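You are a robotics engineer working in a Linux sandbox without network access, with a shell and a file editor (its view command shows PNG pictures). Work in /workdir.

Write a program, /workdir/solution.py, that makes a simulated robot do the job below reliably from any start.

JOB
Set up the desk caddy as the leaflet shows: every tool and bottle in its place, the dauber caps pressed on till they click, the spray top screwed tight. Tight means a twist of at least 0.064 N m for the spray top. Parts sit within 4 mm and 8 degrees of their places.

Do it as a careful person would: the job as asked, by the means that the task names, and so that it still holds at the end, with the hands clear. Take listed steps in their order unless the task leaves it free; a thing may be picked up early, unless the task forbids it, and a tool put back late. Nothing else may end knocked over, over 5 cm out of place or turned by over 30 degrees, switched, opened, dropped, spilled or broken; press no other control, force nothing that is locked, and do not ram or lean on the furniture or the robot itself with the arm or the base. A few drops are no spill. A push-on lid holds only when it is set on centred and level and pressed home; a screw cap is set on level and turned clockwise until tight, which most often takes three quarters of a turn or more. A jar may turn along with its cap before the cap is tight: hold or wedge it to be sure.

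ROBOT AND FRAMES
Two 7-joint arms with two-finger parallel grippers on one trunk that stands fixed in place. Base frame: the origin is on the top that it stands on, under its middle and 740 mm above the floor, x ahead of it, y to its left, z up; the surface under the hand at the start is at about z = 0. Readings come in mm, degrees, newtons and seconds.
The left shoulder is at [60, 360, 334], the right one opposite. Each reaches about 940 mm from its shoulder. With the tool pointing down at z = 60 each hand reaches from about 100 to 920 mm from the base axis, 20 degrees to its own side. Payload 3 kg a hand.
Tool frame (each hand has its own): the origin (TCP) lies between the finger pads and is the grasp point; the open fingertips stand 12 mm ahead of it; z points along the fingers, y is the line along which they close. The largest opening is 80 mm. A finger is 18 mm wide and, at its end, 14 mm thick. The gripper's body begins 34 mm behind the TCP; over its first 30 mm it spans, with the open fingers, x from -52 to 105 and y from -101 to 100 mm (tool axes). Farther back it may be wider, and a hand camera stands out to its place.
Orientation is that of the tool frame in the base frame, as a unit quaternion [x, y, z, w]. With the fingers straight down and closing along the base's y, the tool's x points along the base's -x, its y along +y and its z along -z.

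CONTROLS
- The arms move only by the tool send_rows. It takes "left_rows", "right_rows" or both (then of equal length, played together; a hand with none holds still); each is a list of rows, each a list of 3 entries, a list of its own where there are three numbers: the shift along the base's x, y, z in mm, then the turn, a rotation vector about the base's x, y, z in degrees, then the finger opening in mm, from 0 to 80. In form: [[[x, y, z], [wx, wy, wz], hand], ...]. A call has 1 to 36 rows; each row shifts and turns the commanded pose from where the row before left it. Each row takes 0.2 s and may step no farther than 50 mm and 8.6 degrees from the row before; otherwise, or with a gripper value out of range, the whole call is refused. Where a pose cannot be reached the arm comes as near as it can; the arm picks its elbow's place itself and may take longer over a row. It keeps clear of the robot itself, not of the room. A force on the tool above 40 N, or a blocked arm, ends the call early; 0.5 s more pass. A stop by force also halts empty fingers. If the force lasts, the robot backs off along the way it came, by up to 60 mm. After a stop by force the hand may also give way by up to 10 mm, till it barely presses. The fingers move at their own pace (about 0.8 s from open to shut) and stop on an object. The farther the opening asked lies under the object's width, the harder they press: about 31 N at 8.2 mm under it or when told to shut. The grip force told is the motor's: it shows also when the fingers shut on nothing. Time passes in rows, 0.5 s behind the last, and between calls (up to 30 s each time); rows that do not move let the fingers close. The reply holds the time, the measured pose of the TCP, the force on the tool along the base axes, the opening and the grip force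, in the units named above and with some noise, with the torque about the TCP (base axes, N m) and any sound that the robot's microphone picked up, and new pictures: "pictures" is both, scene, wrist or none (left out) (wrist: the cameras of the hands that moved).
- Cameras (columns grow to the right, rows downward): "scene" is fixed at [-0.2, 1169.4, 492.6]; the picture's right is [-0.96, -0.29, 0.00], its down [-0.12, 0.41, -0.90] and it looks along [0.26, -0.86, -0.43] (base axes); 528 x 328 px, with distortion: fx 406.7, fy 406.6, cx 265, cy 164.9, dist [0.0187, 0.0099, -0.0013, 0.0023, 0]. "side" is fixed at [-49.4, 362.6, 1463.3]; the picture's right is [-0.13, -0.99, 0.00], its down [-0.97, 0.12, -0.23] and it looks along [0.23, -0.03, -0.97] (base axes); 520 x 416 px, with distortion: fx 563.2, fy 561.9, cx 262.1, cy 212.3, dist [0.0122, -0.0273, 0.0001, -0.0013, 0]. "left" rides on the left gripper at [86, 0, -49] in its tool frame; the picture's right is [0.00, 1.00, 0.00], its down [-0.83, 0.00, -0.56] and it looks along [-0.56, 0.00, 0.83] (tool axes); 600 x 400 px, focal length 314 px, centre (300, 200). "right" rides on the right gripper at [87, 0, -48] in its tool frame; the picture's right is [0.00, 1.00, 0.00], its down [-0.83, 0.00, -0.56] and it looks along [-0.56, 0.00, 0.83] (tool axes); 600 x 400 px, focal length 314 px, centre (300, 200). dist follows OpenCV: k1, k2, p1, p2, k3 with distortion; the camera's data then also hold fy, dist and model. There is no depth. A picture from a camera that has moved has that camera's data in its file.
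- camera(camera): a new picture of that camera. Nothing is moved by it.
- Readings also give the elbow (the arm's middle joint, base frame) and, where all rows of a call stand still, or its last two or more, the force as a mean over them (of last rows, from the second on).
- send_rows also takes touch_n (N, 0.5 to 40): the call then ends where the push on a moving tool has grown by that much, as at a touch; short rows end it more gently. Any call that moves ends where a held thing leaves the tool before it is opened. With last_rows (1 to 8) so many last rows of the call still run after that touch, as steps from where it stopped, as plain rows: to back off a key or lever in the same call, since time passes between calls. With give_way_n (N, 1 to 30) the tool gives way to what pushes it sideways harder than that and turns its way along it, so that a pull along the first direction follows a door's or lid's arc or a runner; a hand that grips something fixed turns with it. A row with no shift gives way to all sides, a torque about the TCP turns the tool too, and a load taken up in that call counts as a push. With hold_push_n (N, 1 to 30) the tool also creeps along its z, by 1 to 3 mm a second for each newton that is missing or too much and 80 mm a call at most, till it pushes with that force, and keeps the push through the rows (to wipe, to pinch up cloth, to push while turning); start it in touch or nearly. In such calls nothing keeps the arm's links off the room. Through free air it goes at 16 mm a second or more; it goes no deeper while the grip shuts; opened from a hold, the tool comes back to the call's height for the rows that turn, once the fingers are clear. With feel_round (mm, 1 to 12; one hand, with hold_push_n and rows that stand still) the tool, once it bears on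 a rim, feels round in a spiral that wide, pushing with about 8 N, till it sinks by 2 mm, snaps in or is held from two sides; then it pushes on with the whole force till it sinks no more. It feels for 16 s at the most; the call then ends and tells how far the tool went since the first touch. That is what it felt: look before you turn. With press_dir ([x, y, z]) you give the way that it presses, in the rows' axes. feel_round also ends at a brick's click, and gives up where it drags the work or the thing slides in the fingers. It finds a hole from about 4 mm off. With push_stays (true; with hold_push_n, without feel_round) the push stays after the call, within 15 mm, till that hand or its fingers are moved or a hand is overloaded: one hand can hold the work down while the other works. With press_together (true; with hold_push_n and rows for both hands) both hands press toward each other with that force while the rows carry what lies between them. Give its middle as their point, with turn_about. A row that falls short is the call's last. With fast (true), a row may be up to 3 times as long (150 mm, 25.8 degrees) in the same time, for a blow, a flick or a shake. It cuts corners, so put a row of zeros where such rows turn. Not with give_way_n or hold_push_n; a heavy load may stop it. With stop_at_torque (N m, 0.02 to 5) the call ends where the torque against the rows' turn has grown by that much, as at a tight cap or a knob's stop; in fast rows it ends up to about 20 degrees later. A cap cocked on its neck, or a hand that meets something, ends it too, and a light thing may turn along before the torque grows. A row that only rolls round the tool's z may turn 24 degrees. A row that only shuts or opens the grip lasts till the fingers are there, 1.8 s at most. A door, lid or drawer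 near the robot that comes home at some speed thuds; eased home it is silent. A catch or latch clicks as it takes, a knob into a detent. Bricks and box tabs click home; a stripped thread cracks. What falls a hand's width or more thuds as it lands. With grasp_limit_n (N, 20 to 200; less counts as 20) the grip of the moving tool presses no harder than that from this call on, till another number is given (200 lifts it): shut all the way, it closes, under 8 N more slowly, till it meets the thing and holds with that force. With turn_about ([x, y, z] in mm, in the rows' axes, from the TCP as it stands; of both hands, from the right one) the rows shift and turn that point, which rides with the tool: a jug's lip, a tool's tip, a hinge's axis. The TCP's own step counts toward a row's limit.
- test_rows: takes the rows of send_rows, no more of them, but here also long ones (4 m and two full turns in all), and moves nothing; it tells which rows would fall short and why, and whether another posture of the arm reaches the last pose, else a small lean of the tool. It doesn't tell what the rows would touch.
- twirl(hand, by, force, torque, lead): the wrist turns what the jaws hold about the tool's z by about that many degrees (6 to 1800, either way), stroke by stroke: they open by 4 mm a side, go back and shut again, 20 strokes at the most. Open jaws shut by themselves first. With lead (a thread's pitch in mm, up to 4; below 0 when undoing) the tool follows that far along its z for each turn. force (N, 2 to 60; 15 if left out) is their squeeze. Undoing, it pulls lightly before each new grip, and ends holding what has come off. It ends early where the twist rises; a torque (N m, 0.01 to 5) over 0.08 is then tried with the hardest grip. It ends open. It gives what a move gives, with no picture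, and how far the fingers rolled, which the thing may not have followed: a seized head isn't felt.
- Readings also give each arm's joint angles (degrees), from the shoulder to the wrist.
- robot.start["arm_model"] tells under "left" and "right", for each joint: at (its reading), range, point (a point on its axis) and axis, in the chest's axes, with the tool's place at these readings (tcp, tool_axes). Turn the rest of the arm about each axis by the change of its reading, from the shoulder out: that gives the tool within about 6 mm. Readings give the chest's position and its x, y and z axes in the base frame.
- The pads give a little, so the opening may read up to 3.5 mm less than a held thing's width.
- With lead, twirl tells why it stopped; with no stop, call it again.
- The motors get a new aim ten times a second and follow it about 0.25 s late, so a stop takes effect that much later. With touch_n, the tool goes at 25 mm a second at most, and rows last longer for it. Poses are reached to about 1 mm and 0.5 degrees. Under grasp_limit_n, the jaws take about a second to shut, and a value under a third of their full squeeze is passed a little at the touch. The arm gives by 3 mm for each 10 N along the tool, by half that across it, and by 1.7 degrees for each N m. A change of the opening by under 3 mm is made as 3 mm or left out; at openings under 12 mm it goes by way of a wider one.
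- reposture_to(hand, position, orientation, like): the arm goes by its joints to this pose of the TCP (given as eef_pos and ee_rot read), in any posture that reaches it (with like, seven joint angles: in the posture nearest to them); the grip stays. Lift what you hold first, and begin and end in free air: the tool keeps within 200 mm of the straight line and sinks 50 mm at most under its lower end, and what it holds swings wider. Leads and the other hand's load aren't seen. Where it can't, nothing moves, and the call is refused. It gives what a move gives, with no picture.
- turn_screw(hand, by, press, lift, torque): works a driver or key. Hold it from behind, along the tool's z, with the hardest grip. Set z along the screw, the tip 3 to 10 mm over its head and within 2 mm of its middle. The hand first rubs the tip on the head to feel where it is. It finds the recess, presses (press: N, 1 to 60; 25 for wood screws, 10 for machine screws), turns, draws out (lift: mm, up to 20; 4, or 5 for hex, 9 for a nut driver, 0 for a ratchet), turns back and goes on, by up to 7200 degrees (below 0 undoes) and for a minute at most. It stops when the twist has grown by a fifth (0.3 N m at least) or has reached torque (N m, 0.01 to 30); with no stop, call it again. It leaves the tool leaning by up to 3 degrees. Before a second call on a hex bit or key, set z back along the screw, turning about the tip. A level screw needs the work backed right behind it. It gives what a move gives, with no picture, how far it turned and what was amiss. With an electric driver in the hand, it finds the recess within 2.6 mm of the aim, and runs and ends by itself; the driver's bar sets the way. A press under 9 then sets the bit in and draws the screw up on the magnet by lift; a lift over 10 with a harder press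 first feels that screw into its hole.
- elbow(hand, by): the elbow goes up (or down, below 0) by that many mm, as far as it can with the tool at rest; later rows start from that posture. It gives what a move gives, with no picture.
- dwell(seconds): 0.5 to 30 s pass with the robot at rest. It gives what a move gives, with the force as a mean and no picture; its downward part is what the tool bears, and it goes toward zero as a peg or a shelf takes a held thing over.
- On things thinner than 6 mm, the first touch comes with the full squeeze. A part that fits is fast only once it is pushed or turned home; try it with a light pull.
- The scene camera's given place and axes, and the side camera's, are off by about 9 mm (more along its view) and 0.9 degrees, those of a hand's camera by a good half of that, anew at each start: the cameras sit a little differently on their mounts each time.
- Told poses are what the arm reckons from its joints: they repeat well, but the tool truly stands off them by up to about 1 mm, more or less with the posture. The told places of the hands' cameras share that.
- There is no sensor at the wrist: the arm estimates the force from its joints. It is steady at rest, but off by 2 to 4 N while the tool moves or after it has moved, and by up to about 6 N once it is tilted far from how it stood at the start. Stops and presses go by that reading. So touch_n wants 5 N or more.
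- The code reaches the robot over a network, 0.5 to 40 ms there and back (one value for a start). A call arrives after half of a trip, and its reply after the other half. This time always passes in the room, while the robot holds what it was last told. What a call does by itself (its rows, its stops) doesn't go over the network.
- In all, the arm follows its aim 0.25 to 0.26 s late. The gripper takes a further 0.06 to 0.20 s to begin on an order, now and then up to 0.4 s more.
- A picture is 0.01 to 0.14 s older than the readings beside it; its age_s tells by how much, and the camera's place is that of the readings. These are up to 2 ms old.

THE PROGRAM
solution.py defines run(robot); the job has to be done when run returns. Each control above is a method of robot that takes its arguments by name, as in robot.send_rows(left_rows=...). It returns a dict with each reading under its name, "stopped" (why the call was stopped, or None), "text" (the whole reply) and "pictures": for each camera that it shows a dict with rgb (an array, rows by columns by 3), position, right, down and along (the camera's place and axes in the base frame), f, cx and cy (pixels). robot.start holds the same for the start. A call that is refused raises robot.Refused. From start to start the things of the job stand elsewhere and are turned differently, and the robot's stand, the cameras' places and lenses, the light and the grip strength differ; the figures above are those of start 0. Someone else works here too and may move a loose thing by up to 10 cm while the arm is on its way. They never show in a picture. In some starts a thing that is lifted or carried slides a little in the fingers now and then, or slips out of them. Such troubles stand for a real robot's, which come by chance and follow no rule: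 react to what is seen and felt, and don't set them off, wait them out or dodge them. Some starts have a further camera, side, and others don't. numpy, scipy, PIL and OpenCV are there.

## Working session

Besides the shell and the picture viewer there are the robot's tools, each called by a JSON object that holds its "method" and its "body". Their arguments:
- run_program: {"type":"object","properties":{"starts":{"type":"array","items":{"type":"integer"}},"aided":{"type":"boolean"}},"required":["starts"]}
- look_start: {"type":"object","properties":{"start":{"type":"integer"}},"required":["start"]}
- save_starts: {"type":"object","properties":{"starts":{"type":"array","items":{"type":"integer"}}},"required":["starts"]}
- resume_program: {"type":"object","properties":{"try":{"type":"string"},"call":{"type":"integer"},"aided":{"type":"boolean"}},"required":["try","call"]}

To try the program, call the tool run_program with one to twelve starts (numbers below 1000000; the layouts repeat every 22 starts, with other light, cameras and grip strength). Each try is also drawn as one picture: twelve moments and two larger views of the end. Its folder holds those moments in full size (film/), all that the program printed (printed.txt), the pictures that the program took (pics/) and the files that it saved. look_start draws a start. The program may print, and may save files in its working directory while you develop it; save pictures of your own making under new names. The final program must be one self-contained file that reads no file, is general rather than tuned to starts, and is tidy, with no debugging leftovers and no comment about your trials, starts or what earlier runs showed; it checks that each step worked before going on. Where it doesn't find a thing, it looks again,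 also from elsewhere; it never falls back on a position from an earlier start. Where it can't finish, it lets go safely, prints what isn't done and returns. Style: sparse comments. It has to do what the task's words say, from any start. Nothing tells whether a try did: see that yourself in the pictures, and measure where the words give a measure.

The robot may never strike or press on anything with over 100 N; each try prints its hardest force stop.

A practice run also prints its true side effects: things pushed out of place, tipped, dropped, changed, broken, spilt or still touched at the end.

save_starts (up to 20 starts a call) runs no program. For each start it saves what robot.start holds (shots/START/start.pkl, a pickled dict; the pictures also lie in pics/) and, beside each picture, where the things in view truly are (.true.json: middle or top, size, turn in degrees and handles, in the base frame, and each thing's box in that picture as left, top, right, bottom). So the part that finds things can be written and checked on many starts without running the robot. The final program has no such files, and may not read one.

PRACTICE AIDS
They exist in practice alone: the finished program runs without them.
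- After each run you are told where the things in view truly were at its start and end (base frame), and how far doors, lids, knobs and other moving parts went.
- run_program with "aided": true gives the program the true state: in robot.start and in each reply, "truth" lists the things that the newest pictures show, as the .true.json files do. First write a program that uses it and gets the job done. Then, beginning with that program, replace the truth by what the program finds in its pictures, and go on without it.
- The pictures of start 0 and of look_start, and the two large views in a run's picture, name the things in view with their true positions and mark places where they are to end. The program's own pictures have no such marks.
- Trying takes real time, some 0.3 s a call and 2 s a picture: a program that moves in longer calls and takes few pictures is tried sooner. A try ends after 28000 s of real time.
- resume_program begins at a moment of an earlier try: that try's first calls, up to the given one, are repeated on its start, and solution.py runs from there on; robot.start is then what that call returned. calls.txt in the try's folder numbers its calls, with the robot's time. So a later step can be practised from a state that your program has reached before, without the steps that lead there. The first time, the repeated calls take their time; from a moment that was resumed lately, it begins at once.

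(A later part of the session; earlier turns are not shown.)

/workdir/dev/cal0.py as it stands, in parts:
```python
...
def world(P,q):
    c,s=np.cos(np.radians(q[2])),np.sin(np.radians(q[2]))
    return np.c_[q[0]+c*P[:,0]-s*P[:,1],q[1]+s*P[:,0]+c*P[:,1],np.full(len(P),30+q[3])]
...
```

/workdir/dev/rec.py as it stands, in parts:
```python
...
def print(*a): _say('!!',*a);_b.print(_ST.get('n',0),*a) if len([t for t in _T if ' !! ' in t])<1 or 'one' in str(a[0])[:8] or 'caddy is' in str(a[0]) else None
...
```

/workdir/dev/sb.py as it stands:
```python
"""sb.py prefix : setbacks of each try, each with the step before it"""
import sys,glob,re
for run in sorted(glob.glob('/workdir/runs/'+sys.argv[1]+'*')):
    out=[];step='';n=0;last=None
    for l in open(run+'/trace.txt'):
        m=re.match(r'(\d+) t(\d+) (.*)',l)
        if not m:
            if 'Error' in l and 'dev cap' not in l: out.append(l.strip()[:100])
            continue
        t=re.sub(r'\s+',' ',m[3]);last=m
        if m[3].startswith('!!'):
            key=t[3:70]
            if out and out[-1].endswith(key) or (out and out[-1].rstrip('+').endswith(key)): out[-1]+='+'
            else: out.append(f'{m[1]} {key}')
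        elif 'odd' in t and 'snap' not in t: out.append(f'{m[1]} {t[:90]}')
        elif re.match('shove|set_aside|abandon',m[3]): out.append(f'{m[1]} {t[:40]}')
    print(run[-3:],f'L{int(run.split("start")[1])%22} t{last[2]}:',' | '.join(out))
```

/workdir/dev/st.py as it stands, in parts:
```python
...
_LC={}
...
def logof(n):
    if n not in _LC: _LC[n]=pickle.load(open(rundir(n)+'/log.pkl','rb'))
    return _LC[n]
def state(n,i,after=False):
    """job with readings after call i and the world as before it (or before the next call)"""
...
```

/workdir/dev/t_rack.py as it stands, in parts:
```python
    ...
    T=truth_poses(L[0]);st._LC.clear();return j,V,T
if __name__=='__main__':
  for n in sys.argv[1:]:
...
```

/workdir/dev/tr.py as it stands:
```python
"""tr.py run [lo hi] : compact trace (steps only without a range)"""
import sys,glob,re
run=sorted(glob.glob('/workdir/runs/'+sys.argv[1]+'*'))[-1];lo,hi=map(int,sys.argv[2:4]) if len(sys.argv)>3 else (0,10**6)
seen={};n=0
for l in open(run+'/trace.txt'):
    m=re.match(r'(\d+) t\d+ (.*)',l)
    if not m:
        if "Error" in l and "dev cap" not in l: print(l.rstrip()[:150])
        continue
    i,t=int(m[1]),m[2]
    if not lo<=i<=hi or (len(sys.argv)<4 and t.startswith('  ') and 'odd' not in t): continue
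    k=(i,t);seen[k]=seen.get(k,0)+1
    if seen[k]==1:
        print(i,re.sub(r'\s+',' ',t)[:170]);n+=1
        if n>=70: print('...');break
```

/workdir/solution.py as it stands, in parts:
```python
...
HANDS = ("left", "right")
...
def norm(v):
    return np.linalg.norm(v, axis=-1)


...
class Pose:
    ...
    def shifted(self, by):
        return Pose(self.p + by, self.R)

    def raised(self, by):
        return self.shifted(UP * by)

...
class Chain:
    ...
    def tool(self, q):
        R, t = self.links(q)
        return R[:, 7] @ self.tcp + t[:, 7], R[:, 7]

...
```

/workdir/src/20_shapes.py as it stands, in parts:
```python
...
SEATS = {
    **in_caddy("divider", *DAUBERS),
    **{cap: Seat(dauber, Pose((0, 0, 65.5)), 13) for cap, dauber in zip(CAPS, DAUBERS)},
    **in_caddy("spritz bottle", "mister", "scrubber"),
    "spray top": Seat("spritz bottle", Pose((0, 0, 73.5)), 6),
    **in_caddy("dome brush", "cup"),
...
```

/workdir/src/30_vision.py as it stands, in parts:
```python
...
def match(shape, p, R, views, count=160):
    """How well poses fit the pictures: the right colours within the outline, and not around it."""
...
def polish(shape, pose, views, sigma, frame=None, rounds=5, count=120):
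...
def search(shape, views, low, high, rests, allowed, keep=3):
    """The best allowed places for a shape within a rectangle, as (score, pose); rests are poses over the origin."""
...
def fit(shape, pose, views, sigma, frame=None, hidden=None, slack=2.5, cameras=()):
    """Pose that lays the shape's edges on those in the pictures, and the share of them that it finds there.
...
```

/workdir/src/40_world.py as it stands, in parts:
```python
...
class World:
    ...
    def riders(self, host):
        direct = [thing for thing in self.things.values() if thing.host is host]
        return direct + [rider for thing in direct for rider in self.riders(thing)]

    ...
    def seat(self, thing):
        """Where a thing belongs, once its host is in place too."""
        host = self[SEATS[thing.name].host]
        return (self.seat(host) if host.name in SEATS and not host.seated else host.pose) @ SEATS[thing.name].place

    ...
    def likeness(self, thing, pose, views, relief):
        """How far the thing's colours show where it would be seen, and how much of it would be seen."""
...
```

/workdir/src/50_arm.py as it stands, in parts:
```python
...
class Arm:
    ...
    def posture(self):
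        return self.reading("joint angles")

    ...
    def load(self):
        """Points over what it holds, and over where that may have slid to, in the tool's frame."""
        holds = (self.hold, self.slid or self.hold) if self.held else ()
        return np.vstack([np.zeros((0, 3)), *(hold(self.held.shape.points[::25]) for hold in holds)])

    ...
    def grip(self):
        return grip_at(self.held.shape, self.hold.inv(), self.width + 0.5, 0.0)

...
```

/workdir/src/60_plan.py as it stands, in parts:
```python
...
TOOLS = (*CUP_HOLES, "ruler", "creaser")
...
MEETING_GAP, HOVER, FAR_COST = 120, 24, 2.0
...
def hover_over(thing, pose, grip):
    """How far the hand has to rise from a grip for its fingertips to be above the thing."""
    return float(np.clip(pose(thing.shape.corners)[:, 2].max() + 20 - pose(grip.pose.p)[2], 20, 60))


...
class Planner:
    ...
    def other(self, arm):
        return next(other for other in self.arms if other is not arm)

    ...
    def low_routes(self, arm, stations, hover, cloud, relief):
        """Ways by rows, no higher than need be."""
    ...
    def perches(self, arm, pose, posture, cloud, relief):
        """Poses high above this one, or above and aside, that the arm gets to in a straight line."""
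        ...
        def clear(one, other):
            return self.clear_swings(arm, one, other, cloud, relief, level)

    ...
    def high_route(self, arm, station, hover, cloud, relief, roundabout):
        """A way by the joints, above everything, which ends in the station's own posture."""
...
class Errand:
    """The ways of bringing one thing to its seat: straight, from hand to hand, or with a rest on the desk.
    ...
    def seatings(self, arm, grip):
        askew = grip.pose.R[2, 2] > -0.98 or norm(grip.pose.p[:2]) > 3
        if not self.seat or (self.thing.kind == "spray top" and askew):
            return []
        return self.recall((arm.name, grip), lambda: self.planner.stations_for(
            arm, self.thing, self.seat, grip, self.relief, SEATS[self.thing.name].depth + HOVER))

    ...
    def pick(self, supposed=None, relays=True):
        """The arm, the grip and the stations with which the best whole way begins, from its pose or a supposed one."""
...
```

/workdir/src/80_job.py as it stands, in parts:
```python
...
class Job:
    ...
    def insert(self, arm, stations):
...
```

{"method": "run_program", "body": {"starts": [254,255], "aided": true}}

```text
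start 254: the program ran to its end; ended at 894 s after 482 calls; force stops 0; side effects: none; picture: runs/033_start254/film.png
truly, at the start (base frame, mm): desk caddy middle [299.0, 87.0, 15.0], turned -89.0 degrees; spotted cup middle [433.0, 180.0, 39.0], turned -72.0 degrees; dome brush middle [559.0, -195.0, 28.0], turned 40.0 degrees; caddy divider middle [466.0, -48.0, 44.0], turned -109.0 degrees; pocket ruler middle [320.0, 372.0, 16.0], turned -165.0 degrees; paper creaser middle [403.0, 404.0, 17.0], turned -165.0 degrees; black dauber middle [460.0, -248.0, 39.0], turned -45.0 degrees; teal dauber middle [112.0, -99.0, 39.0], turned 107.0 degrees; pink dauber middle [205.0, -235.0, 39.0], turned 154.0 degrees; spritz bottle middle [381.0, -109.0, 40.0], turned -45.0 degrees; mini mister middle [318.0, -98.0, 41.0], turned 46.0 degrees; stamp scrubber middle [83.0, -38.0, 31.0], turned 33.0 degrees; mop brush middle [279.0, 354.0, 20.0], turned -165.0 degrees; glue pen middle [361.0, 397.0, 20.0], turned -165.0 degrees; detail brush middle [449.0, 408.0, 19.0], turned -165.0 degrees; dauber cap middle [122.0, -167.0, 10.0], turned 93.0 degrees
truly, at the end (base frame, mm): desk caddy middle [299.0, 87.0, 15.0], turned -89.0 degrees; spotted cup middle [433.0, 180.0, 39.0], turned -72.0 degrees; dome brush middle [559.0, -195.0, 28.0], turned 40.0 degrees; caddy divider middle [299.0, 107.0, 46.0], turned -179.0 degrees; pocket ruler middle [320.0, 372.0, 16.0], turned -165.0 degrees; paper creaser middle [403.0, 404.0, 17.0], turned -165.0 degrees; black dauber middle [340.0, 72.0, 45.0], turned 46.0 degrees; teal dauber middle [341.0, 22.0, 45.0], turned 110.0 degrees; pink dauber middle [342.0, -28.0, 45.0], turned 140.0 degrees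; spritz bottle middle [259.0, 71.0, 46.0], turned -74.0 degrees; mini mister middle [260.0, 20.0, 47.0], turned 47.0 degrees; stamp scrubber middle [83.0, -38.0, 31.0], turned 33.0 degrees; mop brush middle [279.0, 354.0, 20.0], turned -165.0 degrees; glue pen middle [361.0, 397.0, 20.0], turned -165.0 degrees; detail brush middle [449.0, 408.0, 19.0], turned -165.0 degrees; dauber cap middle [340.0, 72.0, 80.0], turned 93.0 degrees
CRASH RuntimeError('dev cap')

start 255: the program ran to its end; ended at 980 s after 513 calls; force stops 0; side effects: caddy scrubber is still touched; picture: runs/033_start255/film.png
truly, at the start (base frame, mm): desk caddy middle [318.0, 7.0, 15.0], turned -90.0 degrees; spotted cup middle [599.0, 285.0, 39.0], turned 18.0 degrees; dome brush middle [473.0, 55.0, 28.0], turned 83.0 degrees; caddy divider middle [475.0, -72.0, 44.0], turned -100.0 degrees; pocket ruler middle [273.0, 303.0, 16.0], turned -175.0 degrees; paper creaser middle [360.0, 320.0, 17.0], turned -175.0 degrees; black dauber middle [64.0, -179.0, 39.0], turned -101.0 degrees; teal dauber middle [252.0, -226.0, 39.0], turned 177.0 degrees; pink dauber middle [455.0, -351.0, 39.0], turned -116.0 degrees; spritz bottle middle [360.0, -344.0, 40.0], turned 90.0 degrees; mini mister middle [165.0, -274.0, 41.0], turned -179.0 degrees; stamp scrubber middle [540.0, -326.0, 31.0], turned 28.0 degrees; mop brush middle [228.0, 292.0, 20.0], turned -175.0 degrees; glue pen middle [317.0, 320.0, 20.0], turned -175.0 degrees; detail brush middle [405.0, 316.0, 19.0], turned -175.0 degrees; dauber cap middle [391.0, -183.0, 10.0], turned -164.0 degrees
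truly, at the end (base frame, mm): desk caddy middle [318.0, 6.0, 15.0], turned -90.0 degrees; spotted cup middle [599.0, 285.0, 39.0], turned 18.0 degrees; dome brush middle [473.0, 55.0, 28.0], turned 83.0 degrees; caddy divider middle [318.0, 26.0, 46.0], turned -180.0 degrees; pocket ruler middle [273.0, 303.0, 16.0], turned -175.0 degrees; paper creaser middle [360.0, 320.0, 17.0], turned -175.0 degrees; black dauber middle [361.0, -10.0, 45.0], turned 123.0 degrees; teal dauber middle [360.0, -59.0, 45.0], turned 144.0 degrees; pink dauber middle [361.0, -109.0, 45.0], turned 136.0 degrees; spritz bottle middle [278.0, -9.0, 46.0], turned 91.0 degrees; mini mister middle [279.0, -60.0, 47.0], turned 1.0 degrees; stamp scrubber middle [539.0, -325.0, 74.0], turned 27.0 degrees; mop brush middle [228.0, 292.0, 20.0], turned -175.0 degrees; glue pen middle [317.0, 320.0, 20.0], turned -175.0 degrees; detail brush middle [405.0, 316.0, 19.0], turned -175.0 degrees; dauber cap middle [360.0, -59.0, 80.0], turned -164.0 degrees
CRASH RuntimeError('dev cap')
```

```bash
cd /workdir; python dev/sb.py 033; cat /tmp/plan.txt; python dev/tr.py 033_start254 | cut -c1-150
```

```text
254 L12 t894: 184 first cap: it won't go in | 246 second cap: it won't go in+ | 308 third cap: the left hand finds no way there | 320 third cap: it isn't where it was | 365 third cap: it won't go in | 442 scrubber: it isn't where it was++++
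255 L13 t980: 164 first cap: it won't go in | 223 second cap: it won't go in+++ | 344 third cap: the right hand finds no way there | 355 third cap: it isn't where it was | 403 third cap: it won't go in+ | 474 mister: the right hand finds no way there | 513 scrubber: the right hand finds no way there
0 [320. 345.] 33s secon:l d 16 | third:l d 12 | spray:r rest 40 | mop b:l d 16 | creas:l pass 20 | ruler:l pass 25
1 [305. 310.] 35s third cap:NONE[False,60,60] | spray:l rest 24 | mop b:l d 18 | creas:l pass 21 | ruler:l pass 24
2 [308. 129.] 32s spray:r rest 42 | detai:l d 12 | mop b:l d 21 | creas:l pass 14 | ruler:l pass 13
3 [323. 143.] 27s cup:l d 15 | detai:l d 10 | mop b:l d 12 | creas:l pass 13 | ruler:l pass 13
4 [315. 223.] 41s secon:r d 12 | third cap:NONE[False,60,60] | spray top:NONE[False,16,18] | glue :l d 12 | detai:l d 10 | mop b:l pass 24 | creas:l pass 16 | ruler:l pass 17
5 [318. 140.] 28s mop b:l d 14 | creas:l pass 14 | ruler:l pass 13
6 [308. 228.] 38s spray:l rest 41 | detai:l d 14 | mop b:l d 14 | creas:l pass 18 | ruler:l pass 17
7 [329.  39.] 24s mop b:l d 19 | creas:r pass 15 | ruler:l d 9
8 [308. -71.] 32s third:r d 10 | spray top:NONE[False,18,18] | mop b:r d 13 | creas:r pass 13
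9 [308. 230.] 25s cup:l d 13 | mop b:l d 13 | creas:l pass 17 | ruler:l pass 17
10 [253. 279.] 50s spray:l rest 24 | dome :l d 10 | mop b:l d 21 | creas:l pass 26 | ruler:NONE[True,0,0]
11 [308.  30.] 25s divider:NONE[False,38,38] | mop b:l d 18 | creas:l pass 13 | ruler:l d 12
12 [299.  88.] 34s spray:r rest 40 | mop b:l d 16 | creas:l pass 14 | ruler:l pass 15
13 [319.   8.] 41s spray:l rest 24 | mop b:l d 20 | creas:r pass 15 | ruler:l d 13
14 [313. 327.] 30s mop b:l d 16 | creas:l pass 21 | ruler:l pass 25
15 [335. 204.] 21s first:l d 11 | mop b:l d 15 | creas:l pass 14 | ruler:l pass 16
16 [209. 119.] 28s spray:r rest 35 | detai:r d 12 | mop b:l d 14 | creas:l pass 14 | ruler:l pass 14
17 [308. 330.] 30s first:l d 12 | sprit:l rest 18 | glue :l d 10 | mop b:l d 10 | creas:l pass 23 | ruler:l pass 25
18 [304. 313.] 23s mop b:l d 17 | creas:l pass 22 | ruler:l pass 24
19 [316. 441.] 41s third:l d 9 | scrubber:NONE[False,42,44] | spray top:NONE[False,18,12] | mop b:l d 13 | creas:l pass 27 | ruler:l pass 27
20 [333. 130.] 19s mop b:l d 15 | creas:l pass 13 | ruler:r d 9
21 [ 301. -160.] 33s first:r d 10 | scrub:r rest 18 | spray:r rest 25 | detai:l d 10 | mop b:r d 16 | creas:r pass 13
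61 take divider right s68 b0 y0 c0.7 at [465.2 -48.6 4. ] y-109.4 t0
77 insert divider right s68 b0 y-180 c0.0
97 take black dauber right s55 b0 y0 c1.0 at [ 460. -248.7 0. ] y0.0 t0
103 insert black dauber right s55 b0 y0 c1.0
110 take teal dauber left s55 b0 y0 c1.7 at [112.5 -99.8 0. ] y-0.0 t0
126 insert teal dauber left s55 b0 y-90 c1.0
133 take pink dauber left s63 b-15 y0 c2.3 at [ 205.2 -235. 0. ] y0.0 t0
139 insert pink dauber left s63 b-15 y-105 c1.0
146 take first cap left s14 b0 y0 c3.5 at [ 122.1 -167.2 0. ] y-0.0 t0
152 insert first cap left s14 b0 y-120 c3.2
184 !! first cap: it won't go in
184 insert first cap left s14 b0 y-120 c3.3
194 seek first cap
200 press first cap
205  odd {'heard': 'snap'}
207 take second cap left s14 b0 y0 c4.6 at [ 251.3 -129.7 0. ] y0.0 t0
213 insert second cap left s14 b-0 y-195 c3.0
246 !! second cap: it won't go in
246 insert second cap left s14 b0 y-195 c3.0
278 !! second cap: it won't go in
278 insert second cap left s14 b0 y-195 c3.0
300  odd {'heard': 'snap'}
302 seek second cap
308 take third cap left s14 b0 y0 c3.7 at [116.7 144.7 0. ] y0.0 t0
308 !! third cap: the left hand finds no way there
308 take third cap right s14 b0 y0 c3.9 at [116.7 144.7 0. ] y0.0 t0
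320 !! third cap: it isn't where it was
321 seek third cap
327 take third cap right s22 b-15 y0 c5.9 at [112.7 54.3 0. ] y0.0 t0
334 insert third cap right s22 b-15 y-135 c1.0
365 !! third cap: it won't go in
365 insert third cap right s22 b-15 y-135 c1.0
390 seek third cap
396 press third cap
401  odd {'heard': 'snap'}
403 take spritz bottle right s80 b0 y0 c0.8 at [ 380.9 -109.2 0. ] y0.0 t0
409 insert spritz bottle right s80 b0 y-225 c0.0
416 take mister left s76 b0 y0 c1.5 at [317.6 -97.7 0. ] y0.0 t0
432 insert mister left s76 b0 y-75 c0.5
439 take scrubber left s46 b45 y0 c2.6 at [ 82.5 -38.9 0. ] y-0.0 t0
442 !! scrubber: it isn't where it was
443 seek scrubber
449 take scrubber left s46 b45 y0 c2.6 at [ 83. -38.8 0. ] y-0.0 t0
452 !! scrubber: it isn't where it was
453 seek scrubber
459 take scrubber left s46 b45 y0 c2.6 at [ 83.1 -38.9 0. ] y-0.0 t0
462 !! scrubber: it isn't where it was
463 seek scrubber
469 take scrubber left s46 b45 y0 c2.6 at [ 82.6 -39.2 0. ] y-0.0 t0
472 !! scrubber: it isn't where it was
473 seek scrubber
479 take scrubber left s46 b45 y0 c2.6 at [ 82.6 -39.1 0. ] y-0.0 t0
482 !! scrubber: it isn't where it was
483 Traceback (most recent call last):
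```

```bash
cd /workdir && python dev/tr.py 033_start254 146 200 | cut -c1-150; python dev/tr.py 033_start254 439 453 | cut -c1-150; python dev/sv.py 4 3/400 033_start254:150-160:first,black 033_start254:186-193:first,black 033_start254:442:scrub
```

```text
146  sight pink dauber [0.6 0.1 0. ] 0.0 0.73
146 take first cap left s14 b0 y0 c3.5 at [ 122.1 -167.2 0. ] y-0.0 t0
148  travel left [ 122. -168. 39.] c0.2 q[72, 29, 10, 129, -12, 22, -28]
149  sight first cap [1.3 1. 0. ] 0.0 0.90
150  feel False left [ 0.1 -0.7 0.1] F[-2. -1. 1.]
152  hold [-0.2 0.1 -0.3] [-0. -0.2 0. ] like 0.97 own w 31.7 
152 insert first cap left s14 b0 y-120 c3.2
154  travel left [341. 70. 123.] c3.3 q[42, 1, 4, 155, -1, 24, -73]
155  hold [-0.1 0.1 -0.3] [-0. -0.1 0. ] like 0.97 own w 31.7 
155  sight caddy [-0.2 -0.2 0. ] 0.0 0.89
155  aim [ 0.4 1.4 -37.7] [-0.5 -0.1 0. ] True
156  feel False left [-0.4 0. 0. ] F[0. 1. 0.]
157  feel True left [-0.6 -0.3 12.1] F[-1. 0. 1.]
159  feel False left [-0.7 0. 0.1] F[ 2. -1. 0.]
160  feel True left [ 0. -0.2 11.9] F[ 0. -0. 1.]
162  feel False left [ 0.1 -0. 0.4] F[1. 2. 2.]
163  feel True left [ 0.4 -0.3 11.8] F[-0. 1. 0.]
165  feel False left [0.2 0.2 0.1] F[ 0. -2. 2.]
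166  feel True left [ 0.2 -0.4 11.9] F[ 0. -1. 2.]
168  feel False left [-0.4 0.4 0.4] F[-1. -1. 2.]
169  feel True left [-0.6 -0.3 12. ] F[-2. -0. 2.]
171  feel False left [0.3 0.3 0.4] F[-1. -0. 0.]
172  feel True left [ 0.9 -0.4 11.8] F[0. 0. 1.]
174  feel False left [ 0. -0.3 0.6] F[ 1. -0. 1.]
175  feel True left [ 0.4 0.2 11.9] F[ 1. 1. -0.]
177  feel True left [ 0.9 -0.6 4. ] F[1. 0. 1.]
179  feel False left [-0.8 -0.1 0.1] F[0. 0. 1.]
180  feel True left [-0.6 0.1 12.5] F[0. 0. 0.]
182  feel False left [0.4 0.1 0. ] F[-0. -1. 1.]
183  feel True left [ 0.1 0.3 12.1] F[ 0. -1. 0.]
184 !! first cap: it won't go in
184 insert first cap left s14 b0 y-120 c3.3
186  travel left [342. 71. 123.] c3.3 q[40, 1, 6, 156, 0, 23, -74]
187  hold [-0.1 0. -0.4] [-0. -0. 0.] like 0.96 own w 31.7 
187  sight caddy [ 0.1 -0.1 0. ] 0.0 0.89
187  aim [ -1.5 0.1 -37.8] [ 0.1 0.1 -0. ] True
188  feel False left [-0.1 -0.3 0.2] F[-1. -1. 2.]
189  feel True left [ 0.5 -1. 11.7] F[-1. -1. 2.]
191  feel False left [-0.8 0.6 -0.1] F[-0. -0. 1.]
192  feel True left [ 0.3 -0.2 5. ] F[0. 0. 2.]
194  sight first cap [-0.3 0.1 0. ] 0.0 0.93
194 seek first cap
196  travel left [284. 19. 169.] c6.5 q[53, 6, 19, 141, -46, 67, -32]
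199  travel left [423. 98. 230.] c8.6 q[45, -8, -10, 144, 1, 45, -126]
200  sight first cap [-0.9 -1.1 0. ] -0.0 0.94
200  seek [340.5 70.1 71.5] y-89.5 t0
200 press first cap
439  sight mister [ 0.2 -0.2 0. ] 0.0 0.75
439 take scrubber left s46 b45 y0 c2.6 at [ 82.5 -38.9 0. ] y-0.0 t0
441  travel left [ 82. -38. 81.] c0.0 q[64, 24, 13, 129, 19, 68, 19]
442  sight scrubber [0. 0. 0.] 0.0 0.00
442  find scrubber None 0.00
442  find scrubber [ 67.8 -77.9 17. ] y148.4 t90 0.25
442  find scrubber [ 82.7 -37.2 30. ] y0.0 t0 0.25
442  find scrubber [107.5 2.5 47. ] y-32.0 t90 0.16
442  find scrubber [ 41.7 -43.2 31. ] y94.4 t90 0.17
442  find scrubber [ 53.2 -67.8 23. ] y128.1 t90 0.23
442 !! scrubber: it isn't where it was
443 seek scrubber
445  travel left [122. -79. 195.] c6.6 q[61, 13, 13, 124, 18, 78, 25]
448  travel left [ 255. -152. 158.] c9.9 q[50, 66, 12, 56, 27, 132, 34]
449  sight scrubber [0.6 0.1 0. ] -0.0 0.76
449  seek [ 83. -38.8 0. ] y-0.0 t0
449 take scrubber left s46 b45 y0 c2.6 at [ 83. -38.8 0. ] y-0.0 t0
451  travel left [ 83. -39. 81.] c0.0 q[64, 25, 13, 128, 18, 68, 20]
452  sight scrubber [0. 0. 0.] 0.0 0.00
452  find scrubber None 0.00
452  find scrubber [ 70.7 -79.8 17. ] y152.3 t90 0.23
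452  find scrubber [125.7 -34.4 47. ] y-83.6 t90 0.14
452  find scrubber [ 85.9 -36.9 14. ] y0.0 t0 0.26
452  find scrubber [94.4 1.9 31. ] y-16.0 t90 0.17
452  find scrubber [ 52.8 -67. 23. ] y128.4 t90 0.22
452 !! scrubber: it isn't where it was
453 seek scrubber
```

View /workdir/view/a.png

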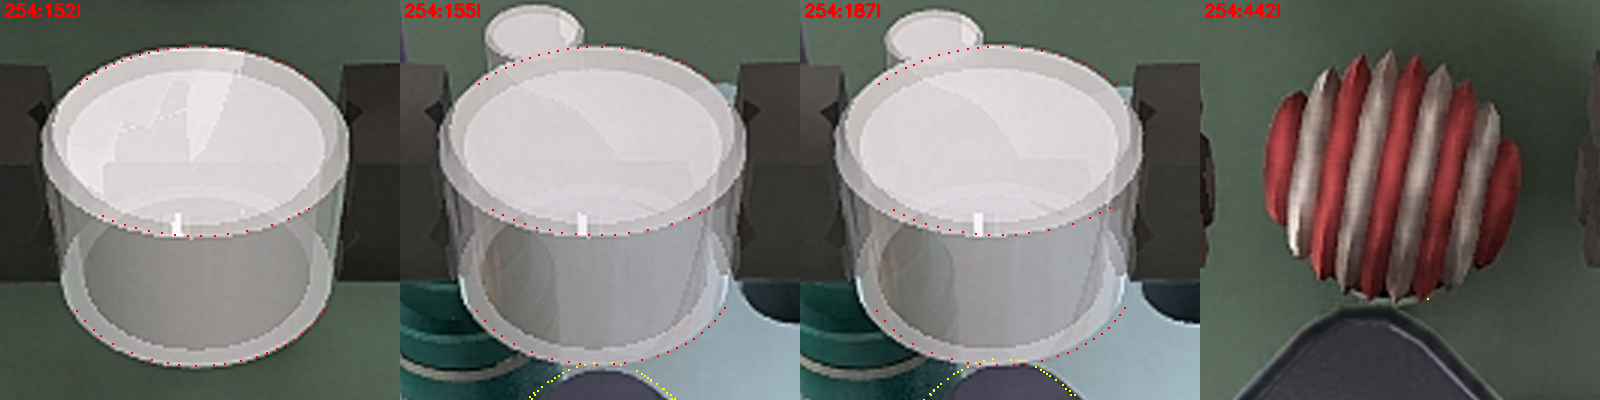

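```bash
cd /workdir && cat > dev/ins.py <<'EOF'
"""ins.py prefix pattern: each insertion: heights at which it stopped above the goal"""
import sys,glob,re
for run in sorted(glob.glob('/workdir/runs/'+sys.argv[1]+'*')):
    out=[];cur=None
    for l in open(run+'/trace.txt'):
        m=re.match(r'(\d+) t\d+ (.*)',l)
        if not m: continue
        t=m[2]
        if not t.startswith(' ') and not t.startswith('refused'):
            if cur is not None and t.startswith('!!'): cur.append('X')
            cur=None
            if t.startswith('insert') and re.search(sys.argv[2],t): cur=[m[1]+' '+t.split()[1][:4]];out.append(cur)
        elif cur is not None:
            k=re.search(r'feel True left \[.*\s(\S+?)\s*\] F',t)
            if k: cur.append('%.0f'%(float(k[1])-5))
            elif 'push' in t: cur.append('S' if 'sank' in t else 's:'+t.split('): ')[-1][:22])
            elif 'SLID' in t: cur.append('SLID')
            elif 'suspect' in t: cur.append('?')
            elif 'wit' in t and 'hold' in t: cur.append('w')
    print(run[-3:],' | '.join(' '.join(c) for c in out))
EOF
python dev/ins.py 031 "cap|spray"; python dev/ins.py 033 .
```

```text
220 
221 251 firs -1 | 270 seco 6 S | 350 spra -0
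222 144 firs 6 S 0 | 168 seco 0 | 180 thir 7 S 1 | 276 spra 1
223 143 firs SLID X | 146 firs 4 S X | 153 firs SLID 11 s:  push [361.  126.8  9 10 X | 173 firs 8 s:  push [362.3 121.5  9 7 X | 186 firs 7 S -1 | 217 seco 7 s:  push [356.7  72.8  9 7 X | 226 seco SLID 15 s:  push [359.5  76.6  9 10 X | 235 seco 10 S 3 | 256 thir SLID 3 S
224 
225 183 firs SLID X | 186 firs 3 s:  push [363.6 129.4  9 3 | 207 seco 8 S 0 | 221 thir 5 s:  push [358.8  20.9  8 X | 229 thir SLID X | 241 thir SLID X | 250 thir SLID X | 262 thir 9 s:  push [355.2  17.2  9 8 X | 277 thir SLID X | 280 thir SLID X | 292 thir SLID X
226 171 firs 0 | 196 seco SLID X | 202 seco 1 | 221 thir 7 S 1 | 336 spra SLID X | 375 spra 0
227 138 firs 6 s:  push [369.3  19.3  8 -1 | 152 seco 7 S -1 | 177 thir 1 | 296 spra 0
228 
229 140 firs 8 S 1 | 154 seco SLID 2 | 176 thir 8 s:  push [349.6 112.9  8 1 | 288 spra 9 s:  push [268.5 216.8 10 8 X | 298 spra 9 s:  push [266.9 218.5 10 8 X | 305 spra 8 s:  push [267.8 217.8 10 9 X | 312 spra 8 s:  push [266.7 217.3 10 8 X | 319 spra 8 s:  push [267.1 217.9 10 8 X | 326 spra 8 s:  push [269.  217.3 10 8 X | 333 spra 8 S 3
230 142 firs 6 S -1 | 165 seco 7 S 1 | 186 thir 6 s:  push [295.9 162.4  8 -1 | 259 spra -0
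231 118 firs SLID X | 121 firs 4 S -1 | 186 seco 5 S -2 | 281 thir 8 S 0 | 400 spra 0
254 77 divi w 0 | 103 blac 0 | 126 teal 0 | 139 pink 1 | 152 firs 7 7 7 7 7 7 7 -1 8 7 X | 184 firs 7 0 | 213 seco ? ? 7 7 7 7 7 7 7 7 -1 7 X | 246 seco ? 7 6 7 6 7 6 7 7 -2 7 X | 278 seco SLID 3 3 3 10 2 2 3 3 | 334 thir 7 8 7 7 8 7 -1 7 -1 7 X | 365 thir w -0 | 409 spri 1 | 432 mist 1
255 70 divi w 1 | 94 blac 0 | 107 teal -0 | 120 pink 1 | 133 firs 6 6 7 6 6 6 7 -1 6 -2 X | 164 firs 0 | 190 seco 7 7 7 7 6 7 7 7 7 7 X | 223 seco 6 6 7 7 6 7 8 7 6 -1 X | 255 seco 7 6 7 8 7 7 7 8 7 -1 X | 287 seco 7 7 7 7 7 7 -1 7 7 -1 X | 318 seco 0 | 371 thir 7 7 7 7 7 7 7 7 7 -1 X | 403 thir 7 7 7 8 7 7 8 7 -1 7 X | 435 thir 1 | 461 spri 0 | 483 mist w 0 | 513 scru X
```

```bash
cd /workdir && grep -h "hold" runs/033_start25[45]/trace.txt | sed 's/  */ /g' | cut -c1-130 | awk '!s[$0]++' | head -50
```

```text
61 t106 find holder [465.2 -48.5 0. ] y-109.3 t0 0.63
77 t155 hold [-0. 0. -0.] [ 0. -0. 0.2] like 0.73 own w 3.0 
93 t184 hold [ 1.9 -0.6 -0.4] [-0.3 -0.1 0.1] like 0.83 wit2 w 3.0 
103 t207 hold [ 0. -0.2 -0.1] [ 0.1 -0. 0. ] like 0.68 own w 34.0 
106 t213 hold [-0.9 0. -0.9] [-0. 0.3 -0. ] like 0.50 own w 34.0 
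126 t245 hold [0.4 0.5 0. ] [-0.2 -0.1 -0. ] like 0.71 own w 33.8 
129 t250 hold [-0. 0.5 -0.1] [-0.2 -0. -0. ] like 0.70 own w 33.8 
139 t271 hold [ 0.5 0.6 -0.6] [-0.3 -0.3 0.1] like 0.74 own w 33.1 
142 t276 hold [ 0.6 0.7 -0.4] [-0.3 -0.3 0.1] like 0.72 own w 33.1 
152 t296 hold [-0.2 0.1 -0.3] [-0. -0.2 0. ] like 0.97 own w 31.7 
155 t302 hold [-0.1 0.1 -0.3] [-0. -0.1 0. ] like 0.97 own w 31.7 
187 t356 hold [-0.1 0. -0.4] [-0. -0. 0.] like 0.96 own w 31.7 
213 t407 hold [-0.1 0. -0.2] [-0. 0. -0.] like 0.96 own w 31.7 
216 t413 hold [-0.1 0. -0.3] [-0. -0. -0.] like 0.98 own w 31.7 suspect [-4.8 0.2 2.7]
217 t414 hold [-0.1 0. -0.3] [-0. -0. -0.] like 0.97 own w 31.7 suspect [-4.9 0.3 2.7]
249 t469 hold [-0. 0. -0.1] [-0. -0. -0.] like 0.98 own w 31.5 suspect [-4.1 0.4 2.6]
281 t525 hold [-4.9 1.1 3.5] [-0.2 4.2 0. ] like 0.97 own w 31.5 SLID 
283 t528 hold [-0. -0. -0.1] [ 0. -0.1 -0. ] like 0.97 own w 31.5 
334 t615 hold [0.1 0.1 0.2] [-0. -0. -0.] like 0.97 own w 31.4 
337 t620 hold [0.1 0. 0.2] [ 0. -0. -0.] like 0.98 own w 31.4 
386 t706 hold [ 1.8 -0.5 -0.6] [-0. -0.7 0. ] like 0.91 wit2 w 31.2 
409 t752 hold [ 0.1 -0.6 -0.2] [ 0.3 -0.1 0. ] like 0.55 own w 15.0 
412 t758 hold [ 0.2 -0.1 -0.3] [ 0. -0.1 0. ] like 0.60 own w 15.0 
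432 t788 hold [ 0.4 0.5 -0.1] [-0.2 -0.2 -0. ] like 0.87 own w 21.7 
435 t794 hold [0.6 0.4 0.1] [-0.2 -0.3 -0. ] like 0.84 own w 21.7 
64 t104 find holder [474.4 -71.8 0. ] y-100.1 t0 0.59
70 t140 hold [-0.1 -0.4 0. ] [ 0.2 0. -0. ] like 0.83 own w 3.1 
84 t173 hold [-0.1 1.1 0.9] [0. 0.6 0.1] like 0.90 wit2 w 3.1 
94 t195 hold [-0. -0.7 -0.1] [ 0.4 -0. -0.1] like 0.61 own w 34.0 
97 t203 hold [0.3 0.6 0.1] [-0.4 -0.1 0.1] like 0.69 own w 34.0 
107 t223 hold [-0.6 -0.1 -0.3] [-0. 0.2 -0. ] like 0.80 own w 33.0 
110 t229 hold [-0.7 0.2 -0.3] [-0.1 0.3 -0. ] like 0.82 own w 33.0 
120 t252 hold [-0.3 -0.9 -0.1] [ 0.5 0.2 -0.1] like 0.85 own w 34.0 
123 t260 hold [ 0.1 -0.2 0.2] [ 0.1 -0.1 -0. ] like 0.86 own w 34.0 
133 t280 hold [-0. -0.1 -0.3] [-0. 0. -0.] like 0.98 own w 31.6 
136 t286 hold [-0. -0.1 -0.3] [ 0. -0. -0.] like 0.98 own w 31.6 
167 t341 hold [ 0. -0.1 -0.2] [-0. -0. -0.] like 0.98 own w 31.6 
190 t387 hold [ 0. -0.1 0.2] [-0.1 0. -0. ] like 0.98 own w 32.0 
193 t393 hold [ 0. -0.1 0. ] [-0. 0. -0.] like 0.96 own w 32.0 
226 t451 hold [-0. -0.1 -0.1] [-0. 0.1 -0. ] like 0.97 own w 32.0 
258 t508 hold [ 0.1 -0.1 0.5] [-0. 0.1 -0. ] like 0.96 own w 32.0 
290 t564 hold [ 0.1 -0.1 0.5] [-0. 0.1 -0. ] like 0.97 own w 32.0 
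321 t618 hold [ 0.1 -0.1 0.3] [-0. 0.1 -0. ] like 0.97 own w 32.0 
371 t705 hold [ 0.1 -0.1 0.3] [-0. 0. -0.] like 0.98 own w 31.6 
374 t710 hold [ 0.1 -0.1 0.2] [-0. -0. -0.] like 0.97 own w 31.6 
406 t766 hold [ 0.1 -0.1 0.7] [-0. 0.1 -0. ] like 0.97 own w 31.3 
438 t823 hold [ 0.1 -0.1 0.9] [-0. 0.2 -0. ] like 0.97 own w 31.3 
461 t867 hold [-0.6 -0.8 -0.2] [ 0.4 0.3 -0. ] like 0.54 own w 15.0 
464 t873 hold [-0.2 -0.9 -0.2] [ 0.5 0.1 -0. ] like 0.55 own w 15.0 
483 t922 hold [ 0.1 0. -0.1] [-0. -0. -0.] like 0.92 own w 20.7 
```

```bash
cd /workdir && export OMP_NUM_THREADS=1 && cat > dev/t_own.py <<'EOF'
"""own-view hold check on logged pictures: as they are, and with a made-up error in the supposed hold"""
import sys; sys.path.insert(0,'/workdir/dev')
from st import *
import st
res=[];rng=np.random.default_rng(0)
for n in sys.argv[2:]:
    L=logof(n);first={}
    for i in range(40,len(L)-1):
        w=L[i].get('world')
        if not w: continue
        for h in HANDS:
            nm=w['arms'][h][2]
            if not nm: first.pop(h,None);continue
            if h not in first or first[h][0]!=nm: first[h]=(nm,Pose(*w['arms'][h][3]),Pose(*w['arms'][h][4][1]),[0])
            if nm in TOOLS or h not in (L[i].get('pictures') or {}): continue
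            first[h][3][0]+=1
            if first[h][3][0]>3: continue
            j=state(n,i);a=j.arm;thing=a.held;_,hold,level,_=first[h];views=[j.view]
            frame, relief = a.pose @ level, j.world.relief(thing, *j.world.riders(thing), clutter=False)
            def fitted(pose, sigma):
                pose, support = fit(thing.shape, pose, views, sigma, frame, relief.hides, 2.0)
                return pose, support * j.world.likeness(thing, pose, views, relief)[0]
            for fake in (0,1):
                d=np.array([rng.normal()*3,0,rng.choice([-1,1])*rng.uniform(5,14)])*fake
                p0=(a.pose@hold).shifted(frame.R@d)
                pose, sure = fitted(p0, (0.4, 0.2, 0.6, 0.3, 0.4, 0.3))
                slid, _ = polish(thing.shape, pose, views, (10, 0.5, 10, 0.5, 8, 0.5), frame, rounds=7, count=200)
                slid, surer = fitted(slid, (3, 0.2, 3, 0.3, 3, 0.3))
                far = norm(slid(thing.shape.corners) - pose(thing.shape.corners)).max()
                res.append((n[-3:],i,thing.kind,fake,sure,surer,far,norm(slid(thing.shape.corners)-(a.pose@hold)(thing.shape.corners)).max()))
    st._LC.clear()
pickle.dump(res,open(sys.argv[1],'wb'))
EOF
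(python dev/t_own.py /tmp/o1.pkl 033_start254 031_start223 031_start225 031_start229 031_start227 > /tmp/o1.txt 2>&1 &); python dev/t_own.py /tmp/o2.pkl 033_start255 031_start226 031_start231 031_start222 031_start230; sleep 20; cat /tmp/o1.txt; python - <<'EOF'
import pickle,numpy as np
R=pickle.load(open('/tmp/o1.pkl','rb'))+pickle.load(open('/tmp/o2.pkl','rb'))
for k in sorted({r[2].split()[-1] for r in R}):
    A=np.array([r[3:] for r in R if r[2].split()[-1]==k]);t,f=A[A[:,0]==0],A[A[:,0]==1]
    q=lambda v:np.percentile(v,[0,10,50,90,100]).round(2)
    tf=t[t[:,3]>4]
    print(k,len(t),'true sure',q(t[:,1]),'ratio of far ones',np.sort(tf[:,2]/tf[:,1])[::-1][:5].round(2),'| fake sure',q(f[:,1]),'ratio',q(f[:,2]/(f[:,1]+1e-3)),'err',np.percentile(f[:,4],[50,80]).round(1))
EOF
```

```text
bottle 19 true sure [0.07 0.27 0.46 0.58 0.61] ratio of far ones [5.09 1.26 1.12 1.1  0.98] | fake sure [0.03 0.05 0.2  0.32 0.36] ratio [ 0.87  1.17  1.83 10.09 10.89] err [ 6.4 13.8]
brush 16 true sure [0.07 0.15 0.22 0.7  0.75] ratio of far ones [3.43 1.8  1.59 0.18 0.08] | fake sure [0.   0.03 0.13 0.26 0.46] ratio [ 0.1   0.15  2.12  4.85 85.66] err [ 8.7 15.4]
cap 73 true sure [0.21 0.4  0.72 0.98 0.98] ratio of far ones [1.75 1.67 1.59 1.51 1.3 ] | fake sure [0.   0.   0.05 0.15 0.59] ratio [  1.33   4.53  14.34 461.72 955.63] err [ 3.6 10.5]
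cup 10 true sure [0.44 0.48 0.57 0.68 0.69] ratio of far ones [0.55 0.52 0.51 0.32 0.3 ] | fake sure [0.03 0.05 0.11 0.21 0.23] ratio [ 0.27  0.41  1.81  8.41 12.68] err [27.7 36.8]
dauber 60 true sure [0.26 0.41 0.57 0.69 0.75] ratio of far ones [1.04 1.01 1.   0.97 0.92] | fake sure [0.04 0.1  0.2  0.31 0.45] ratio [ 0.64  1.43  2.82  4.67 14.71] err [ 2.9 10.6]
divider 19 true sure [0.   0.11 0.56 0.72 0.75] ratio of far ones [ inf 4.44 3.37 1.61 1.1 ] | fake sure [0.02 0.23 0.37 0.53 0.53] ratio [ 0.    0.52  1.01  1.59 10.69] err [29.6 44.8]
mister 17 true sure [0.49 0.58 0.7  0.82 0.92] ratio of far ones [1.62 1.15 0.98 0.91 0.91] | fake sure [0.15 0.2  0.3  0.4  0.69] ratio [1.21 1.77 2.1  2.86 3.53] err [4.  9.8]
scrubber 17 true sure [0.09 0.16 0.73 0.83 0.84] ratio of far ones [5.65 5.15 3.36 3.35 2.16] | fake sure [0.   0.02 0.14 0.38 0.49] ratio [  0.     0.     2.52  20.17 334.29] err [ 8.7 11. ]
top 42 true sure [0.12 0.17 0.35 0.59 0.65] ratio of far ones [2.66 2.37 2.09 2.03 1.76] | fake sure [0.   0.   0.06 0.2  0.29] ratio [  0.     1.05   3.87 140.25 473.18] err [11.3 16.3]<stdin>:7: RuntimeWarning: divide by zero encountered in divide
```

```bash
cd /workdir && python dev/tr.py 033_start255 325 356 | cut -c1-150; echo; python dev/tr.py 033_start255 466 520 | cut -c1-170;  python dev/tr.py 033_start254 300 320 | cut -c1-150
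```

```text
325  sight second cap [-1.1 0.9 0. ] 0.0 0.85
325 seek second cap
327  travel left [326. -90. 184.] c6.2 q[75, 17, -6, 120, -33, 65, -43]
330  travel left [457. 54. 182.] c8.6 q[45, 7, -11, 135, 25, 43, -116]
331  sight second cap [-0.3 -0.5 0. ] -0.0 0.94
331  seek [359.7 -58.8 71.5] y-89.6 t0
331 press second cap
333  travel left [360. -59. 115.] c0.0 q[65, 16, -10, 134, 6, 30, -85]
335  feel True left [-0.2 -1. 6.3] F[-2. 0. 2.]
336  odd {'heard': 'snap'}
336  push [360.7 -61.3 101.2] Fz30 Tz0.0 
338 take third cap right s14 b0 y0 c6.0 at [ 267.3 -309.9 0. ] y-0.0 t0
344  travel left [204. 755. 380.] c0.0 q[-69, -24, -1, 136, 0, 68, 0]
344 !! third cap: the right hand finds no way there
344 take third cap left s22 b15 y0 c8.0 at [ 267.3 -309.9 0. ] y-0.0 t0
348 refused reposture_to it found no way there; nothing moved
354  travel left [ 270. -310. 42.] c5.4 q[62, 51, 10, 86, 10, 45, 76]
355  sight third cap [0. 0. 0.] 0.0 0.00
355  find third cap [ 312.2 -275.7 0. ] y-0.0 t0 0.04
355  find third cap None 0.00
355  find third cap [ 173.3 -285.3 46.1] y117.0 t90 0.05
355  find third cap [ 175.1 -266.5 30.1] y103.8 t90 0.04
355  audit ['third cap']
355 !! third cap: it isn't where it was
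356 seek third cap

466  feel True left [ 0.5 -0.8 5.3] F[-2. 1. 1.]
468  sight spritz bottle [0.2 1.2 0. ] -0.0 0.37
468 take mister right s80 b-15 y0 c7.7 at [ 164.9 -273.8 0. ] y0.0 t0
474  travel left [204. 754. 380.] c0.0 q[-69, -24, -1, 136, 0, 68, 0]
474 !! mister: the right hand finds no way there
474 take mister right s77 b75 y0 c9.6 at [ 164.9 -273.8 0. ] y0.0 t0
479  travel right [ 169. -273. 101.] c0.1 q[26, 18, -1, 154, 10, 83, 1]
480  sight mister [-0.2 -0.3 0. ] 0.0 0.95
481  feel False left [ 0.5 -0.3 0.1] F[ 3. -1. -1.]
483  hold [ 0.1 0. -0.1] [-0. -0. -0.] like 0.92 own w 20.7 
483 insert mister right s77 b75 y15 c3.3
484  test row 12, 13, 14, 15, 16, 17 (row 12: the arm would meet the robot's body; short
486  travel right [273. -60. 131.] c3.3 q[50, 7, 28, 167, -115, 75, -8]
492  travel left [383. -64. 151.] c0.7 q[38, 24, 9, 113, 19, 67, -147]
495  travel left [321. 40. 164.] c1.4 q[37, -6, 11, 156, 58, 30, -114]
500  hold [ 0.5 -0.5 0.3] [-0.1 -0.5 -0.5] like 0.84 wit2 w 20.7 
500  sight caddy [1. 0.4 0. ] -0.0 0.83
500  aim [ 1.2 -1.5 -48.6] [ 0.5 -0.1 -0. ] False
501  feel False left [ 0.1 0.5 -0.3] F[ 0. -5. 1.]
502  feel True left [0.6 0.5 5.5] F[-0. -4. 1.]
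504  sight mister [-0.3 -1.4 0. ] 0.0 0.96
504 take scrubber right s39 b15 y0 c4.3 at [ 539.3 -326.1 0. ] y-0.0 t0
509  travel right [ 540. -327. 82.] c0.0 q[15, 21, -10, 131, -4, 42, -21]
510  sight scrubber [-0. 0.1 0. ] 0.0 0.86
511  feel False left [ 0.2 0.7 -0.1] F[0. 0. 1.]
513  hold [ 0.1 0.6 -0. ] [-0.4 -0. -0.1] like 0.91 own w 32.6 
513 insert scrubber right s39 b15 y30 c3.2
513 !! scrubber: the right hand finds no way there
513 put_down scrubber right [ 540. -380. 0.] y0.0 t0
514 Traceback (most recent call last):
300  odd {'heard': 'snap'}
300  feel True left [ 0.3 -1. 7.6] F[ 2. -4. 2.]
302  sight second cap [1. 0.3 0. ] -0.0 0.93
302 seek second cap
304  travel left [302. -0. 187.] c6.2 q[40, -2, 26, 146, -44, 49, -51]
307  travel left [433. 193. 152.] c8.9 q[27, 0, -11, 148, 41, 46, -135]
308  sight second cap [-0.8 1.2 0. ] 0.0 0.67
308  seek [341.1 21.4 71.5] y-89.3 t0
308 take third cap left s14 b0 y0 c3.7 at [116.7 144.7 0. ] y0.0 t0
308 !! third cap: the left hand finds no way there
308 take third cap right s14 b0 y0 c3.9 at [116.7 144.7 0. ] y0.0 t0
313  travel left [204. 754. 380.] c0.0 q[-69, -24, -1, 136, -1, 68, 0]
319  travel right [118. 145. 39.] c0.2 q[46, 32, 33, 132, -42, 26, -22]
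320  sight third cap [0. 0. 0.] 0.0 0.00
320  find third cap [114. 54.3 0. ] y0.0 t0 0.82
320  find third cap [113.6 51.6 16.1] y133.9 t90 0.29
320  find third cap None 0.00
320 !! third cap: it isn't where it was
```

```bash
cd /workdir && export OMP_NUM_THREADS=1 && cat > dev/t_route.py <<'EOF'
import sys,time; sys.path.insert(0,'/workdir/dev')
from st import *
def case(n,i,name,hand):
    j=state(n,i);P=j.planner;W=j.world;a=j.arms[HANDS.index(hand)];t=W[name];E=Errand(P,t,W.seat(t))
    if a.held: S=E.seatings(a,a.grip());hover=SEATS[name].depth+HOVER;op=None
    else:
        P.free_arms=lambda:[a];k=E.pick();S=k.stations;hover=hover_over(t,t.pose,k.grip);op=k.grip.opening
    return j,a,S,hover,op
if __name__=='__main__':
  for c in sys.argv[1:]:
    n,i,name,hand=c.split(':');j,a,S,hover,op=case(n,int(i),name,hand);P=j.planner
    relief,cloud=j.world.relief(a.held),a.cloud(op)[::2]
    print(c,a.pose.p.round(),a.posture.round(),len(S),'other',P.other(a).pose.p.round(),'perches',len(P.perches(a,a.pose,a.posture,cloud,relief)))
    for s in S[:5]:
        pe=P.perches(a,s.tool.raised(hover),s.posture,cloud,relief)
        print('  %.1f'%s.cost,s.posture.round(),[p.p.round().tolist() for p,_ in pe],[bool(P.high_route(a,s,hover,cloud,relief,r)) for r in (0,1)],len(P.low_routes(a,[s],hover,cloud,relief)))
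EOF
python dev/t_route.py "033_start254:308:third cap:left" "033_start255:344:third cap:right" "033_start255:474:mister:right" "033_start255:513:scrubber:right"
```

```text
033_start254:308:third cap:left [433. 193. 152.] [  27.    0.  -11.  149.   41.   46. -135.] 22 other [ 204. -754.  380.] perches 5
  0.7 [  81.   21.    6.  156.  147.   -4. -105.] [] [False, False] 0
  0.7 [ 81.  21.   6. 156. 147.  -4. -90.] [] [False, False] 0
  0.7 [ 82.  21.   5. 156. 147.  -4.  75.] [] [False, False] 0
  0.7 [ 82.  21.   5. 156. 147.  -4. -75.] [] [False, False] 0
  0.7 [ 82.  21.   5. 156. 147.  -4.  60.] [] [False, False] 0
033_start255:344:third cap:right [ 203. -754.  380.] [-67. -24.  -3. 136.  -1.  68.   1.] 4 other [204. 755. 380.] perches 2
  1.7 [ 22.  20.   4. 158. 147.  -2. -62.] [] [False, False] 0
  2.0 [ 22.  20.   4. 158. 147.  -2. -77.] [] [False, False] 0
  3.0 [ 22.  20.   4. 158. 147.  -2. -47.] [] [False, False] 0
  9.0 [ 22.  20.   4. 158. 147.  -2. 103.] [] [False, False] 0
033_start255:474:mister:right [ 203. -754.  380.] [-67. -24.  -3. 136.  -1.  68.   1.] 7 other [204. 754. 380.] perches 2
  4.8 [ -79.  -20.  115.  164. -150.  -24.  -53.] [] [False, False] 0
  5.0 [ 160.  -21. -113.  165.  144.  -26.   53.] [] [False, False] 0
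  5.0 [ -82.  -22.  112.  165. -142.  -27.  -53.] [] [False, False] 0
  5.1 [ 157.  -19. -117.  164.  153.  -24.   53.] [] [False, False] 0
  5.4 [ -2.  19.  66. 168. 133. -28.  37.] [] [False, False] 0
033_start255:513:scrubber:right [ 539. -325.   82.] [ 15.  21.  -9. 131.  -4.  42. -20.] 2 other [205. 754. 381.] perches 5
  3.2 [  10.   19.   24.  150. -141.    1.  -68.] [] [False, False] 0
  3.7 [ 87.  18. -24. 151. 136.   3.  64.] [] [False, False] 0
```

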